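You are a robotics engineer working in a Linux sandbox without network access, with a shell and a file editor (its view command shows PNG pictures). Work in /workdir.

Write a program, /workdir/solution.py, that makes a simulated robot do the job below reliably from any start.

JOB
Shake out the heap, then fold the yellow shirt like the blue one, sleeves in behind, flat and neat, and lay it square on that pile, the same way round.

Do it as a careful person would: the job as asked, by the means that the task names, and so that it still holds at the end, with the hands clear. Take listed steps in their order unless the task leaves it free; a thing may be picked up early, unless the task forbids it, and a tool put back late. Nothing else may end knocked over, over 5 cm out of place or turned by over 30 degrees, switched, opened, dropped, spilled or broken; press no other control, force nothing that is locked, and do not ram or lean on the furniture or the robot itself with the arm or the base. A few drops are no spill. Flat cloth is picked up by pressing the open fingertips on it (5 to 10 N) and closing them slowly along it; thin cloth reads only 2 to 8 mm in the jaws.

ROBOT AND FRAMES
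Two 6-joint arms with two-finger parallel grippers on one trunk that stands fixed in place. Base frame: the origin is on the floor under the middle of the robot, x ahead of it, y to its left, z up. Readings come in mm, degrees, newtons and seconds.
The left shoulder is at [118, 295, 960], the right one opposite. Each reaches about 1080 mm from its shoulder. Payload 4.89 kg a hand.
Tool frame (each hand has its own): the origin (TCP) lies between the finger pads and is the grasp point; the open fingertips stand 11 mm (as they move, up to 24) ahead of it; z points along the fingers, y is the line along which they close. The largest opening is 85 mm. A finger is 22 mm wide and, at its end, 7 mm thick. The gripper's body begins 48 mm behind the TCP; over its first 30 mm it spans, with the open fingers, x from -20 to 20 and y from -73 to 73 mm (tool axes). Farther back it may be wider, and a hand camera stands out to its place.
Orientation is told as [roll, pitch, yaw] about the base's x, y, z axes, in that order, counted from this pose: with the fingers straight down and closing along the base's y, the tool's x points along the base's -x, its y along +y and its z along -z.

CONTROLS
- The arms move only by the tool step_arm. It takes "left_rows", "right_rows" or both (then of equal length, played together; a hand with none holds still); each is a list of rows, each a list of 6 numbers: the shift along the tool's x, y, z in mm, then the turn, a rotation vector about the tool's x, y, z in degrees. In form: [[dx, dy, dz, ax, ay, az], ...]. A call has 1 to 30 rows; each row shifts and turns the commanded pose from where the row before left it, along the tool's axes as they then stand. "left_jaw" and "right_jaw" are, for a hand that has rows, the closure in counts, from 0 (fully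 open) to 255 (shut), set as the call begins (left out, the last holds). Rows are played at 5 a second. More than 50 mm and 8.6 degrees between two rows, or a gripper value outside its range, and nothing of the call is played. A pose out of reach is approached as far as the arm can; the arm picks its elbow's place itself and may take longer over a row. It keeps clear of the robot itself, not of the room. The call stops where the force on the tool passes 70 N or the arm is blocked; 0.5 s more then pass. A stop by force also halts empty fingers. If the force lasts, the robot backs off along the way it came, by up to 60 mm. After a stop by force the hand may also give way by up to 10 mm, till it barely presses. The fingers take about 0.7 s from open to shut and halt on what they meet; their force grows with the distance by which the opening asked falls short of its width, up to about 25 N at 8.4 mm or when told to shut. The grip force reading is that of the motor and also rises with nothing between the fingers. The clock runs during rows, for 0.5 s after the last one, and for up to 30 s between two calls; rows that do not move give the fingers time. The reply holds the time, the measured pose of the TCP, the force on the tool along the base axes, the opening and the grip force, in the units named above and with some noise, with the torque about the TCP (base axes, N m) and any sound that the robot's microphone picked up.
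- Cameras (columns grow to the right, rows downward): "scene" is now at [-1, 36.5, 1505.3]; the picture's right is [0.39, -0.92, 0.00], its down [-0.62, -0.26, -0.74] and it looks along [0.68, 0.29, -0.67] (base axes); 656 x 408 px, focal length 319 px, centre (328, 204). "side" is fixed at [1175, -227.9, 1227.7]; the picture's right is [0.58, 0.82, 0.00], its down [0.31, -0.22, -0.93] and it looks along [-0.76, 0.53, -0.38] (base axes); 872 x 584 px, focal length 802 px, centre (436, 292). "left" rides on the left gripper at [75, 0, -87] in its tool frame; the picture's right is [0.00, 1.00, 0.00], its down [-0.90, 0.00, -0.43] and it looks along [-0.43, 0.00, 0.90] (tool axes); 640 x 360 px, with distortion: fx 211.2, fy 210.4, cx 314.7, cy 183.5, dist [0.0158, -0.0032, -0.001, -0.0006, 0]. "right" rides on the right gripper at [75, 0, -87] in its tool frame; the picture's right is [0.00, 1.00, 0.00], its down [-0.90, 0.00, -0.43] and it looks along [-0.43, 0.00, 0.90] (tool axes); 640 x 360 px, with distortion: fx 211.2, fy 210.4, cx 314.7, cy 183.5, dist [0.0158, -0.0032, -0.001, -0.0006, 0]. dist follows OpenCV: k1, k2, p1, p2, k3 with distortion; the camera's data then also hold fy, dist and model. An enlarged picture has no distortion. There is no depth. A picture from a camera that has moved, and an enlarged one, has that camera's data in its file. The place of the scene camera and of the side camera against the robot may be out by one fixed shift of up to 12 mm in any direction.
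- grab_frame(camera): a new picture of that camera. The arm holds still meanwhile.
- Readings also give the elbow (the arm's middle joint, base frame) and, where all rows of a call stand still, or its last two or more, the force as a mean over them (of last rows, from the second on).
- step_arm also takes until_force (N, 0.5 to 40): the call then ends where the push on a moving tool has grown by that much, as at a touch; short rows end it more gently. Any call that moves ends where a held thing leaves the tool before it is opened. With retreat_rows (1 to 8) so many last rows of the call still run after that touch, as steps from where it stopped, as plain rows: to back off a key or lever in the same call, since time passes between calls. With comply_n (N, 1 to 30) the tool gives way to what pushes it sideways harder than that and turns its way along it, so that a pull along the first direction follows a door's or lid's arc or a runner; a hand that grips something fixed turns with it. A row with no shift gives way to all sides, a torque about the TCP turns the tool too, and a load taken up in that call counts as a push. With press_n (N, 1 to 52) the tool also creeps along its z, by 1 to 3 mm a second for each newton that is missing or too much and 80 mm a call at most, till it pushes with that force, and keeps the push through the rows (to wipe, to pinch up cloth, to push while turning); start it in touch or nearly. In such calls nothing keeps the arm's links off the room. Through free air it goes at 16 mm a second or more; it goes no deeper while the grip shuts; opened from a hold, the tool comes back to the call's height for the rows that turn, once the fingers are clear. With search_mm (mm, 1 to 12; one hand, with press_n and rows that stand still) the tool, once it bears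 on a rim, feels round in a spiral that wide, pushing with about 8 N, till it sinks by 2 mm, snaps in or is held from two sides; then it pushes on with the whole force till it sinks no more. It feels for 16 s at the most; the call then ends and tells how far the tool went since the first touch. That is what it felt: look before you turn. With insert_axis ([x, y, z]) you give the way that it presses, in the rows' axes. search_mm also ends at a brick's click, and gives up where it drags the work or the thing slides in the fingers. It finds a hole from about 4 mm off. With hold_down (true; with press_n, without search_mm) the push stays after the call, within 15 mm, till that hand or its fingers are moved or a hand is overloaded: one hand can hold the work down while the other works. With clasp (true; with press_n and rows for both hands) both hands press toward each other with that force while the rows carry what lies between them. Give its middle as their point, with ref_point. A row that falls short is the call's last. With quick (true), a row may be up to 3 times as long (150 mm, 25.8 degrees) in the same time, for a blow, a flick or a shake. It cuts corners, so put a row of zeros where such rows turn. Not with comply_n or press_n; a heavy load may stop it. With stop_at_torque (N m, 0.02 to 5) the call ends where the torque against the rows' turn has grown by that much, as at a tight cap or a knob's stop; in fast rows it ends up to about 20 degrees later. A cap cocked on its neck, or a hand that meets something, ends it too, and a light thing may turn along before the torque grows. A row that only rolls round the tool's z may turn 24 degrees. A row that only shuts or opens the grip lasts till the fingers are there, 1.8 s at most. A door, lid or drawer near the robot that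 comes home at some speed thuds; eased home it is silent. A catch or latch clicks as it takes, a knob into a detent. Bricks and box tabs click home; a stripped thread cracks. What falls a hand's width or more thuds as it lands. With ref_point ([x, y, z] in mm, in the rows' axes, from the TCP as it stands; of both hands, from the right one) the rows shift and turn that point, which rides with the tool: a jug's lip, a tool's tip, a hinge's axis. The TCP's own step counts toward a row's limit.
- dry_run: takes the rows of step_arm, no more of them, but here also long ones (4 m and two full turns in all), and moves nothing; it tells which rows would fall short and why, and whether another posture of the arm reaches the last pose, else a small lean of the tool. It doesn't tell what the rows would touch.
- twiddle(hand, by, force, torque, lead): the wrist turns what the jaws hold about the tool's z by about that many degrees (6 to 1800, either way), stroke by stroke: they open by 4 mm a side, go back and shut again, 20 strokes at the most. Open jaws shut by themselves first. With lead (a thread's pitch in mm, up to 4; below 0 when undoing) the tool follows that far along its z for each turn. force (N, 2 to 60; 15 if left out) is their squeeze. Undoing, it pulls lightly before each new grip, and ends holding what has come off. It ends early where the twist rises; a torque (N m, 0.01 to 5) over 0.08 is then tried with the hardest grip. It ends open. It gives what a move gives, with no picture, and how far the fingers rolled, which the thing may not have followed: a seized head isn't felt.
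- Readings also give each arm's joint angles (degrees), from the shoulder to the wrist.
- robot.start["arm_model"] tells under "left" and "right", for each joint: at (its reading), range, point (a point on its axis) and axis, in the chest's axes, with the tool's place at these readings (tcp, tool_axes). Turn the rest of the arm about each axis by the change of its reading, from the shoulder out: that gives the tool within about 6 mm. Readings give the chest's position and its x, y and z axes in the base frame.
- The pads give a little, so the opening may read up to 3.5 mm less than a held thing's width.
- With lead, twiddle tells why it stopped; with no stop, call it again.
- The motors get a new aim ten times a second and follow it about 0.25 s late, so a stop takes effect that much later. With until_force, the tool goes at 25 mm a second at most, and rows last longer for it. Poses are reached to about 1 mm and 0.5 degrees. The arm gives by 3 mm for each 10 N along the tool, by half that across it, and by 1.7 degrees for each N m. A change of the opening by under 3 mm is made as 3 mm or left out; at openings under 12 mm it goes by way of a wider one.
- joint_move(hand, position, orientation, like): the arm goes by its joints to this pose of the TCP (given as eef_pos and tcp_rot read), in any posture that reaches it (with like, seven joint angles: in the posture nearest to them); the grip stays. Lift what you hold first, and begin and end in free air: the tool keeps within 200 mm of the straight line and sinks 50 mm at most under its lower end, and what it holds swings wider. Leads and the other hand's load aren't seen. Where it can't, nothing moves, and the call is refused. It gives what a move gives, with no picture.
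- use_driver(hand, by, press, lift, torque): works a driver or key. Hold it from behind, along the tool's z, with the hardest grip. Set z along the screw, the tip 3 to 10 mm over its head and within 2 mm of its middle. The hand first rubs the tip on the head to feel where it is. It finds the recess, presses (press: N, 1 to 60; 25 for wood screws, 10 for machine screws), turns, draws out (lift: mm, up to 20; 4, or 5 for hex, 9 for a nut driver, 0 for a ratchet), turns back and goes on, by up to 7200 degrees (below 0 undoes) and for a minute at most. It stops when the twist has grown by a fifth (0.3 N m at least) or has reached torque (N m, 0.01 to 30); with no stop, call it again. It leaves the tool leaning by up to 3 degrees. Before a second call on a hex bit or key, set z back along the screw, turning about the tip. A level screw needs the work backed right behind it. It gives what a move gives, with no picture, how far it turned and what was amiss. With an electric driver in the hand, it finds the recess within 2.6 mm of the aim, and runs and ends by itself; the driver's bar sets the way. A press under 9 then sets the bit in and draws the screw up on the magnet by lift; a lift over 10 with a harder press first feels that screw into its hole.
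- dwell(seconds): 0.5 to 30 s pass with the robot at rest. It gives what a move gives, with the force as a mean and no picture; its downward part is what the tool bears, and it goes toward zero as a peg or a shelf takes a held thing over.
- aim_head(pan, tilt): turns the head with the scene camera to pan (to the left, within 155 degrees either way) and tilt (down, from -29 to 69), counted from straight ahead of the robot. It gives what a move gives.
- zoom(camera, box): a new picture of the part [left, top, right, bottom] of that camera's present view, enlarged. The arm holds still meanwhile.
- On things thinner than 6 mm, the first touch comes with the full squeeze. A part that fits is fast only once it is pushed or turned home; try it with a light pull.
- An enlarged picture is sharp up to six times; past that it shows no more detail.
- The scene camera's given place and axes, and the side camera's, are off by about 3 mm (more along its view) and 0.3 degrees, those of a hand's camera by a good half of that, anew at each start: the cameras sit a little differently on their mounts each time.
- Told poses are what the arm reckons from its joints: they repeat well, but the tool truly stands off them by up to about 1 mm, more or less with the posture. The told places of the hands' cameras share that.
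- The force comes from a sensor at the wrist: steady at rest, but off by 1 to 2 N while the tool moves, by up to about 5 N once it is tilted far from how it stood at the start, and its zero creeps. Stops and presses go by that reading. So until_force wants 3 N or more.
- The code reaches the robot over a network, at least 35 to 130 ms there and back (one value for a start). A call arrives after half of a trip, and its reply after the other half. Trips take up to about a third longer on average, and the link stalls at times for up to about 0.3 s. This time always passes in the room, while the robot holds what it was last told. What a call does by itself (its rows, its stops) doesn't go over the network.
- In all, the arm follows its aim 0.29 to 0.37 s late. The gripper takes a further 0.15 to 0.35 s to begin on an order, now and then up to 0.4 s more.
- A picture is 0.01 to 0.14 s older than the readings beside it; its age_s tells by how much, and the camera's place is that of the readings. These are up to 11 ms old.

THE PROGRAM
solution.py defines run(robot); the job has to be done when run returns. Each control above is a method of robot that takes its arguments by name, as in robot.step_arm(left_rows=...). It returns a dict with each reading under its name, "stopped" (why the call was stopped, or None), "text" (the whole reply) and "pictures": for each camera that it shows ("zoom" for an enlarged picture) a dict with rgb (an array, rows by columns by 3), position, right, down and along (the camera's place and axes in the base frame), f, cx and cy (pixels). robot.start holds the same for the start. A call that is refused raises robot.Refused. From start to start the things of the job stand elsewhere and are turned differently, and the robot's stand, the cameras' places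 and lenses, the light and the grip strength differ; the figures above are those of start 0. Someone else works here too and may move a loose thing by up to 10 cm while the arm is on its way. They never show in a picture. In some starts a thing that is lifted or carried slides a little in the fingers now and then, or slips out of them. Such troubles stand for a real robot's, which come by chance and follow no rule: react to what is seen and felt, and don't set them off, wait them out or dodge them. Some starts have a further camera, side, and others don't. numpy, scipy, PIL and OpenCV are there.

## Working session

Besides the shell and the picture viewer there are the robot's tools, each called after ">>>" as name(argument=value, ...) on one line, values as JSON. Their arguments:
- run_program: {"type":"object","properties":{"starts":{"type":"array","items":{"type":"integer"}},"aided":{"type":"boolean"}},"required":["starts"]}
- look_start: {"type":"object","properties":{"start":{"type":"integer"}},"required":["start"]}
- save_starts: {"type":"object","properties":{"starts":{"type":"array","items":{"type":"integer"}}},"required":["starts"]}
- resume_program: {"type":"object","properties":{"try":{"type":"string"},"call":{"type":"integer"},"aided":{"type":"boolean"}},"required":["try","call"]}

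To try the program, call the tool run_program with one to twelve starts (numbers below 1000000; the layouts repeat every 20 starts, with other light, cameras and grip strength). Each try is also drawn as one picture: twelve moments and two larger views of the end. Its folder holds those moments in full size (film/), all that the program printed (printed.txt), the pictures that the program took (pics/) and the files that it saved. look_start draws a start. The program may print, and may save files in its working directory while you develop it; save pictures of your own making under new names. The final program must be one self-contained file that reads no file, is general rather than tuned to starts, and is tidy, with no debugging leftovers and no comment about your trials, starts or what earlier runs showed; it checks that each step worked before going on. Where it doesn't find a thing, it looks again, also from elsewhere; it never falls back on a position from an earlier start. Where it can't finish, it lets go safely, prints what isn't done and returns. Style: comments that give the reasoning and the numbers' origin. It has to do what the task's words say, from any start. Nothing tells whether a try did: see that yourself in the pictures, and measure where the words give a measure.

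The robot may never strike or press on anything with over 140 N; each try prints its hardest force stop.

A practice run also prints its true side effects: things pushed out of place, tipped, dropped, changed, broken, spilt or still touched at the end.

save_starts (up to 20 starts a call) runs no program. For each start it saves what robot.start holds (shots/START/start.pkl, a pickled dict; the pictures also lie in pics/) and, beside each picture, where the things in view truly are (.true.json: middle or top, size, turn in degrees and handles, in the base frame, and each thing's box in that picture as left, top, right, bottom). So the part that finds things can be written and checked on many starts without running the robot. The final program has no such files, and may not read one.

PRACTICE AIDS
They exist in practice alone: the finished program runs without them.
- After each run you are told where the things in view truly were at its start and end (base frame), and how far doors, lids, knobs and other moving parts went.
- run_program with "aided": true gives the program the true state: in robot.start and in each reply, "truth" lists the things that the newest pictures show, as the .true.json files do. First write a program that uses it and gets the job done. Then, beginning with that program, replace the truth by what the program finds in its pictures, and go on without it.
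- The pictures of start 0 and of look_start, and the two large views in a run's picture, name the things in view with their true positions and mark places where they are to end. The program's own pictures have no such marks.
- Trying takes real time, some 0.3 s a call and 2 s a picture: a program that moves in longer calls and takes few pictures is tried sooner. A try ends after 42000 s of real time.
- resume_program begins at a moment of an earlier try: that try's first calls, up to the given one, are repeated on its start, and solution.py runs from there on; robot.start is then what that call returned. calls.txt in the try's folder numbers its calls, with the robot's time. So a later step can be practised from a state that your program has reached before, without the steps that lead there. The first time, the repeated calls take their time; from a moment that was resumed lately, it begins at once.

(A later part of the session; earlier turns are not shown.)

View /workdir/v/a.png

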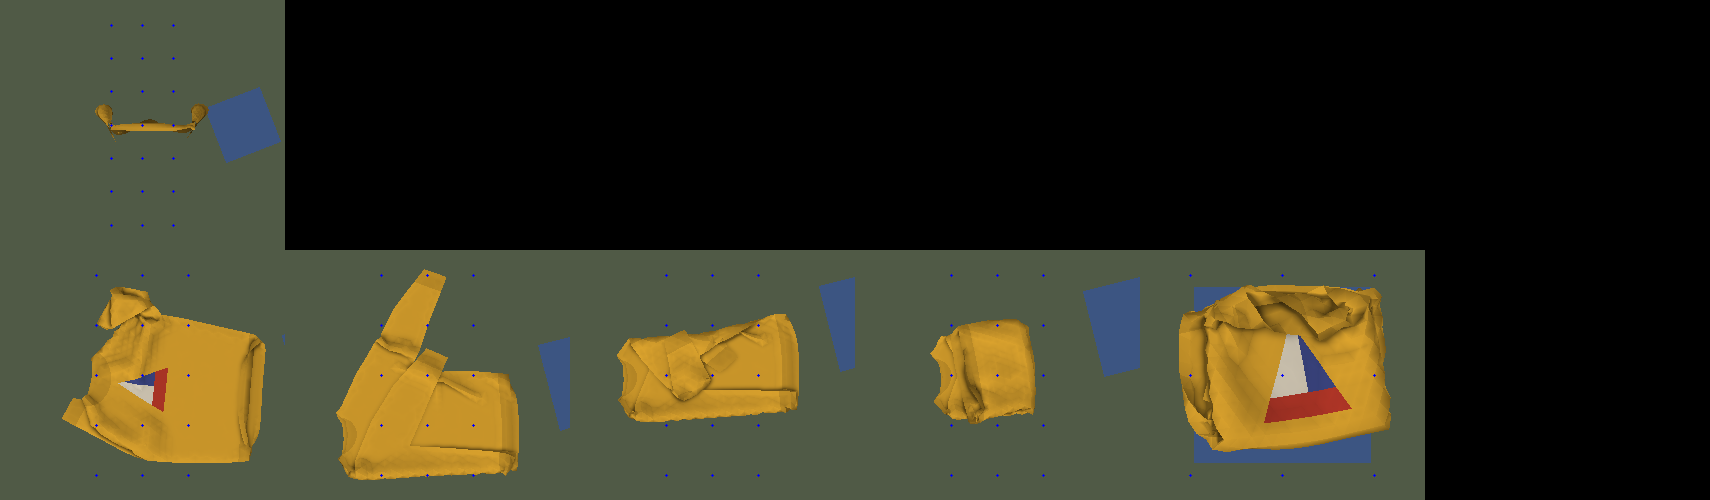

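```bash
cd /workdir; sed -e 's/fold_and_stack>//; s/real=[0-9]*//; s/F\[[^]]*\]//g' /tmp/sim5.txt | grep -v truth | cut -c1-210
```

```text
#1 turn_head aim_  {'pan': 18.0, 'tilt': 38.0} t=0.0  
#2 turn_head grab  {'camera': 'scene'} t=None  
#3 lay_face_up>hang_by_hem>look_at>look_down>go step 4 {'quick': True, 'left_jaw': 0} t=1.5  | l [755, 317, 1064] [0, 10, 0]  w85.0 | r [470, -230, 1104] [0, 0, 30]  w85.0 
#4 lay_face_up>hang_by_hem>look_at>look_down grab  {'camera': 'left'} t=None  
hem [631.0, 443.0, 732.0] [645.0, 191.7, 732.0] 251.72
#5 lay_face_up>hang_by_hem>pinch>go step 6 {'quick': True, 'left_jaw': 153, 'right_jaw': 153} t=3.4  | l [643, 426, 778] [0, 0, 93]  w34.0 | r [655, 210, 778] [0, 0, 93]  w34.0 
#6 lay_face_up>hang_by_hem>pinch step 2 {} t=4.5  | l [643, 426, 757] [0, 0, 93]  w34.0 | r [655, 210, 757] [0, 0, 93]  w34.0 
#7 lay_face_up>hang_by_hem>pinch step 2 {'press_n': 7, 'left_jaw': 255, 'right_jaw': 255} t=8.6  | l [643, 426, 756] [0, 0, 93]  w2.1 | r [655, 210, 756] [0, 0, 93]  w2.1 
#8 lay_face_up>hang_by_hem>carry step 13 {'quick': True} t=11.8  | l [700, 328, 1294] [0, 0, 90]  w2.1 | r [694, 102, 1291] [-16, -23, 97]  w2.1 
#9 lay_face_up>hang_by_hem zoom  {'camera': 'scene'} t=None  
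hang 426 4149
WHY stop 0 [[872.7, 414.2, 1203.1, -22.0, -20.0, 15.0], [684.7, 490.1, 1276.9, -22.0, -20.0, 15.0]] [900.0, inf]
WHY stop 0 [[862.6, 389.2, 1203.1, -22.0, -20.0, 15.0], [674.6, 465.1, 1276.9, -22.0, -20.0, 15.0]] [900.0, inf]
WHY stop 0 [[852.4, 364.1, 1203.1, -22.0, -20.0, 15.0], [664.5, 440.1, 1276.9, -22.0, -20.0, 15.0]] [900.0, inf]
WHY stop 0 [[842.3, 339.1, 1203.1, -22.0, -20.0, 15.0], [654.4, 415.0, 1276.9, -22.0, -20.0, 15.0]] [900.0, inf]
WHY reach right 5 11 [643.0, 283.5, 1286.3, 22.3, 30.9, 24.4] 810.15
#10 lay_face_up>carry step 15 {'quick': True} t=15.5  | l [828, 316, 1227] [0, -10, -22]  w2.1 | r [635, 371, 1289] [60, -2, -26]  w2.1 
#11 lay_face_up>carry step 15 {'quick': True} t=19.1  | l [738, 81, 765] [0, 0, -2]  w2.1 | r [522, 72, 758] [45, 0, -2]  w2.1 
#12 lay_face_up>let_go>grip step 2 {'left_jaw': 171, 'right_jaw': 171} t=20.1  | l [738, 81, 765] [0, 0, -2]  w28.0 | r [522, 72, 762] [45, 0, -2]  w28.0 
#13 lay_face_up>let_go step 4 {} t=21.6  | l [737, 39, 825] [0, 0, -2]  w28.0 | r [520, 30, 818] [45, 0, -2]  w28.0 
#14 find_fold_line>look_at>look_down>go step 4 {'quick': True, 'left_jaw': 0} t=23.1  | l [737, 291, 1105] [0, 10, -2]  w85.0 | r [470, -230, 1104] [0, 0, 30]  w28.0 
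#15 find_fold_line>look_at>look_down grab  {'camera': 'left'} t=None  
hem [504.3, 79.5, 733.0] [750.3, 52.8, 733.0] 247.44
neck [335.83, -2.0] -12.0 0.87 [8.7, -0.3, -9.2] 99976.0
#16 fold_first_side>pinch>go step 6 {'quick': True, 'left_jaw': 165, 'right_jaw': 165} t=24.9  | l [737, 360, 778] [0, 0, 84]  w30.0 | r [709, 66, 778] [0, 0, 84]  w30.0 
#17 fold_first_side>pinch step 2 {} t=25.9  | l [737, 360, 757] [0, 0, 84]  w30.0 | r [709, 66, 756] [0, 0, 84]  w30.0 
#18 fold_first_side>pinch step 2 {'press_n': 7, 'left_jaw': 255, 'right_jaw': 255} t=29.9  | l [737, 360, 756] [0, 0, 84]  w2.1 | r [709, 66, 755] [0, 0, 84]  w2.2 
#19 fold_first_side>carry step 15 {'quick': True} t=33.5  | l [798, 300, 1281] [-30, 0, 90]  w2.1 | r [798, 8, 1280] [-31, -10, 96]  w2.2 
#20 fold_first_side>tauten>carry step 3 {} t=34.8  | l [798, 306, 1281] [-30, 0, 90]  w2.1 | r [798, 2, 1280] [-31, -10, 96]  w2.2 
pull 4 0.0
#21 fold_first_side>tauten>carry step 3 {} t=36.0  | l [798, 309, 1281] [-30, 0, 90]  w2.1 | r [798, 1, 1281] [-30, -5, 93]  w2.2 
pull 10 0.0
#22 fold_first_side>tauten>carry step 3 {} t=37.2  | l [798, 312, 1281] [-30, 0, 90]  w2.1 | r [798, -2, 1281] [-30, -5, 93]  w2.2 
pull 16 0.0
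#23 fold_first_side>tauten>carry step 3 {} t=38.5  | l [798, 315, 1281] [-30, 0, 90]  w2.1 | r [798, -5, 1281] [-30, -5, 93]  w2.2 
pull 22 0.1
#24 fold_first_side zoom  {'camera': 'scene'} t=None  
#25 fold_first_side>carry step 17 {'quick': True} t=42.5  | l [495, 380, 762] [-41, -9, 98]  w2.1 | r [494, 68, 762] [-40, 0, 90]  w2.2 
#26 fold_first_side>let_go>grip step 2 {'left_jaw': 183, 'right_jaw': 183} t=43.5  | l [495, 380, 762] [-41, -9, 98]  w24.0 | r [494, 68, 762] [-40, 0, 90]  w24.0 
#27 fold_first_side>let_go step 4 {} t=44.9  | l [458, 374, 820] [-44, -22, 110]  w24.0 | r [456, 68, 822] [-40, 0, 90]  w24.0 
#28 fold_second_side>look_at>look_down>go step 8 {'quick': True, 'left_jaw': 0} t=47.1  | l [756, 236, 1117] [0, 10, 0]  w85.0 | r [470, -230, 1104] [0, 0, 30]  w24.0 
#29 fold_second_side>look_at>look_down grab  {'camera': 'left'} t=None  
second [673.8, 59.7, 730.0] 92.81 19.17 241.97 258.45 92392.0
#30 fold_second_side>pinch>go step 6 {'quick': True, 'left_jaw': 165, 'right_jaw': 165} t=49.0  | l [795, 296, 778] [0, 0, -87]  w30.0 | r [692, 77, 778] [0, 0, 93]  w30.0 
#31 fold_second_side>pinch step 2 {} t=50.0  | l [795, 296, 757] [0, 0, -87]  w30.0 | r [692, 77, 757] [0, 0, 93]  w30.0 
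#32 fold_second_side>pinch step 2 {'press_n': 7, 'left_jaw': 255, 'right_jaw': 255} t=54.0  | l [795, 296, 756] [0, 0, -87]  w4.2 | r [692, 77, 756] [0, 0, 93]  w3.2 
#33 fold_second_side>carry step 10 {} t=56.6  | l [540, 286, 782] [0, 0, -87]  w4.2 | r [642, 74, 762] [-40, 0, 93]  w3.2 
#34 fold_second_side>let_go>grip step 2 {'left_jaw': 183, 'right_jaw': 183} t=57.6  | l [540, 286, 782] [0, 0, -87]  w24.0 | r [642, 74, 766] [-40, 0, 93]  w24.0 
#35 fold_second_side>let_go step 3 {} t=58.9  | l [523, 285, 842] [0, 0, -87]  w24.0 | r [626, 73, 822] [-40, 0, 93]  w24.0 
#36 fold_in_half>measure_strip>look_at>look_down>go step 5 {'quick': True, 'left_jaw': 0} t=60.5  | l [638, 229, 1060] [0, 10, 3]  w85.0 | r [470, -230, 1104] [0, 0, 30]  w24.0 
#37 fold_in_half>measure_strip>look_at>look_down grab  {'camera': 'left'} t=None  
strip [605.7, 56.0, 730.0] 97.27 177.88 [345.7, 352.8] [-97.0, -95.0, -93.0, -94.0, -93.0, -93.0, -93.0, -91.0, -89.0, -90.0, -89.0, -87.0, -87.0, -86.0, -85.0, -85.0, -83.0] [103.0, 98.0, 95.0, 91.0, 91.0, 89.
#38 fold_in_half>pinch>go step 4 {'quick': True, 'left_jaw': 159, 'right_jaw': 159} t=61.9  | l [676, 77, 781] [0, 6, 7]  w32.0 | r [530, 58, 782] [0, -12, 7]  w32.0 
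#39 fold_in_half>pinch step 2 {} t=62.9  | l [676, 77, 758] [0, 6, 7]  w32.0 | r [530, 58, 759] [0, -12, 7]  w32.0 
#40 fold_in_half>pinch step 2 {'press_n': 7, 'left_jaw': 255, 'right_jaw': 255} t=66.9  | l [676, 77, 756] [0, 6, 7]  w2.1 | r [530, 58, 758] [0, -12, 7]  w3.2 
#41 fold_in_half>carry step 16 {} t=70.8  | l [655, 267, 773] [-36, 10, 0]  w2.1 | r [506, 248, 773] [-36, -10, 14]  w3.2 
#42 fold_in_half>let_go>grip step 2 {'left_jaw': 171, 'right_jaw': 171} t=71.9  | l [655, 267, 773] [-36, 10, 0]  w28.0 | r [506, 248, 773] [-36, -10, 14]  w28.0 
#43 fold_in_half>let_go step 3 {} t=73.2  | l [650, 300, 833] [-36, 10, 0]  w28.0 | r [499, 280, 833] [-36, -15, 18]  w28.0 
#44 lay_on_pile>find_pile>look_down>go step 5 {'quick': True, 'right_jaw': 0} t=74.9  | l [471, 720, 1104] [0, 0, 0]  w28.0 | r [748, -73, 1023] [0, 10, 20]  w85.0 
#45 lay_on_pile>find_pile>look_down grab  {'camera': 'right'} t=None  
#46 lay_on_pile>measure_strip>look_at>look_down>go step 5 {'quick': True, 'left_jaw': 0} t=76.6  | l [648, 193, 1064] [0, 10, 7]  w85.0 | r [470, -230, 1104] [0, 0, 30]  w85.0 
#47 lay_on_pile>measure_strip>look_at>look_down grab  {'camera': 'left'} t=None  
strip [613.7, 113.3, 730.0] 99.28 194.65 [184.5, 178.1] [-98.0, -96.0, -96.0, -95.0, -94.0, -94.0, -95.0, -95.0, -96.0, -97.0, -96.0, -96.0, -99.0, -102.0, -102.0, -102.0, -100.0] [94.0, 96.0, 97.0, 96.0, 97.0,
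#48 lay_on_pile>pinch>go step 6 {'quick': True, 'left_jaw': 135, 'right_jaw': 135} t=78.5  | l [665, 289, 786] [0, 6, 9]  w40.0 | r [507, 263, 786] [0, -12, 9]  w40.0 
#49 lay_on_pile>pinch step 3 {} t=79.8  | l [665, 289, 763] [0, 6, 9]  w40.0 | r [507, 263, 766] [0, -12, 9]  w40.0 
#50 lay_on_pile>pinch step 2 {'press_n': 7, 'left_jaw': 255, 'right_jaw': 255} t=83.9  | l [665, 289, 760] [0, 6, 9]  w5.4 | r [507, 263, 762] [0, -12, 9]  w8.6 
#51 lay_on_pile>carry step 22 {} t=89.0  | l [577, -43, 1010] [0, 0, 104]  w5.4 | r [615, -194, 1010] [0, -6, 104]  w8.6 
#52 lay_on_pile zoom  {'camera': 'scene'} t=None  
#53 lay_on_pile>carry step 11 {} t=91.9  | l [746, 2, 824] [30, 5, 107]  w5.4 | r [785, -156, 823] [31, -16, 95]  w8.6 
#54 lay_on_pile zoom  {'camera': 'scene'} t=None  
#55 lay_on_pile>let_go>grip step 2 {'left_jaw': 147, 'right_jaw': 147} t=93.0  | l [746, 2, 824] [30, 5, 107]  w36.0 | r [785, -156, 823] [31, -16, 95]  w36.0 
#56 lay_on_pile>let_go step 4 {} t=94.5  | l [779, 15, 883] [31, 16, 113]  w36.0 | r [814, -149, 885] [16, -17, 99]  w36.0 
#57 inspect>look_down>go step 7 {'quick': True, 'right_jaw': 0} t=96.6  | l [470, 720, 1104] [0, 0, 0]  w36.0 | r [748, -72, 1031] [0, 10, 20]  w85.0 
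#58 inspect>look_down grab  {'camera': 'right'} t=None  
final [-77.13, 94.59, -104.29, 108.66] 31252.0 [[-76.0, -75.0, -74.0, -69.0, -62.0], [79.0, 93.0, 89.0, 88.0, 90.0]] [[-87.0, -99.0, -103.0, -104.0, -103.0], [89.0, 109.0, 105.0, 101.0, 99.0]]
#59 inspect>go step 3 {'quick': True} t=97.8  | l [470, 720, 1104] [0, 0, 0]  w36.0 | r [470, -230, 1104] [0, 0, 30]  w85.0 
#60 inspect zoom  {'camera': 'scene'} t=None  
```

```bash
cd /workdir; ls; wc -l src/*
```

```text
cloth.py
exp
flats.py
free.py
jit.py
mk.sh
mock.py
pics
runs
shots
sim.py
simtest.py
solution.py
src
stack.py
start0
t3.py
t_tips.py
tl.py
v
  329 src/a_core.py
  279 src/b_see.py
  286 src/c_job.py
  309 src/d_fold.py
   43 src/dev.py
 1246 total
```

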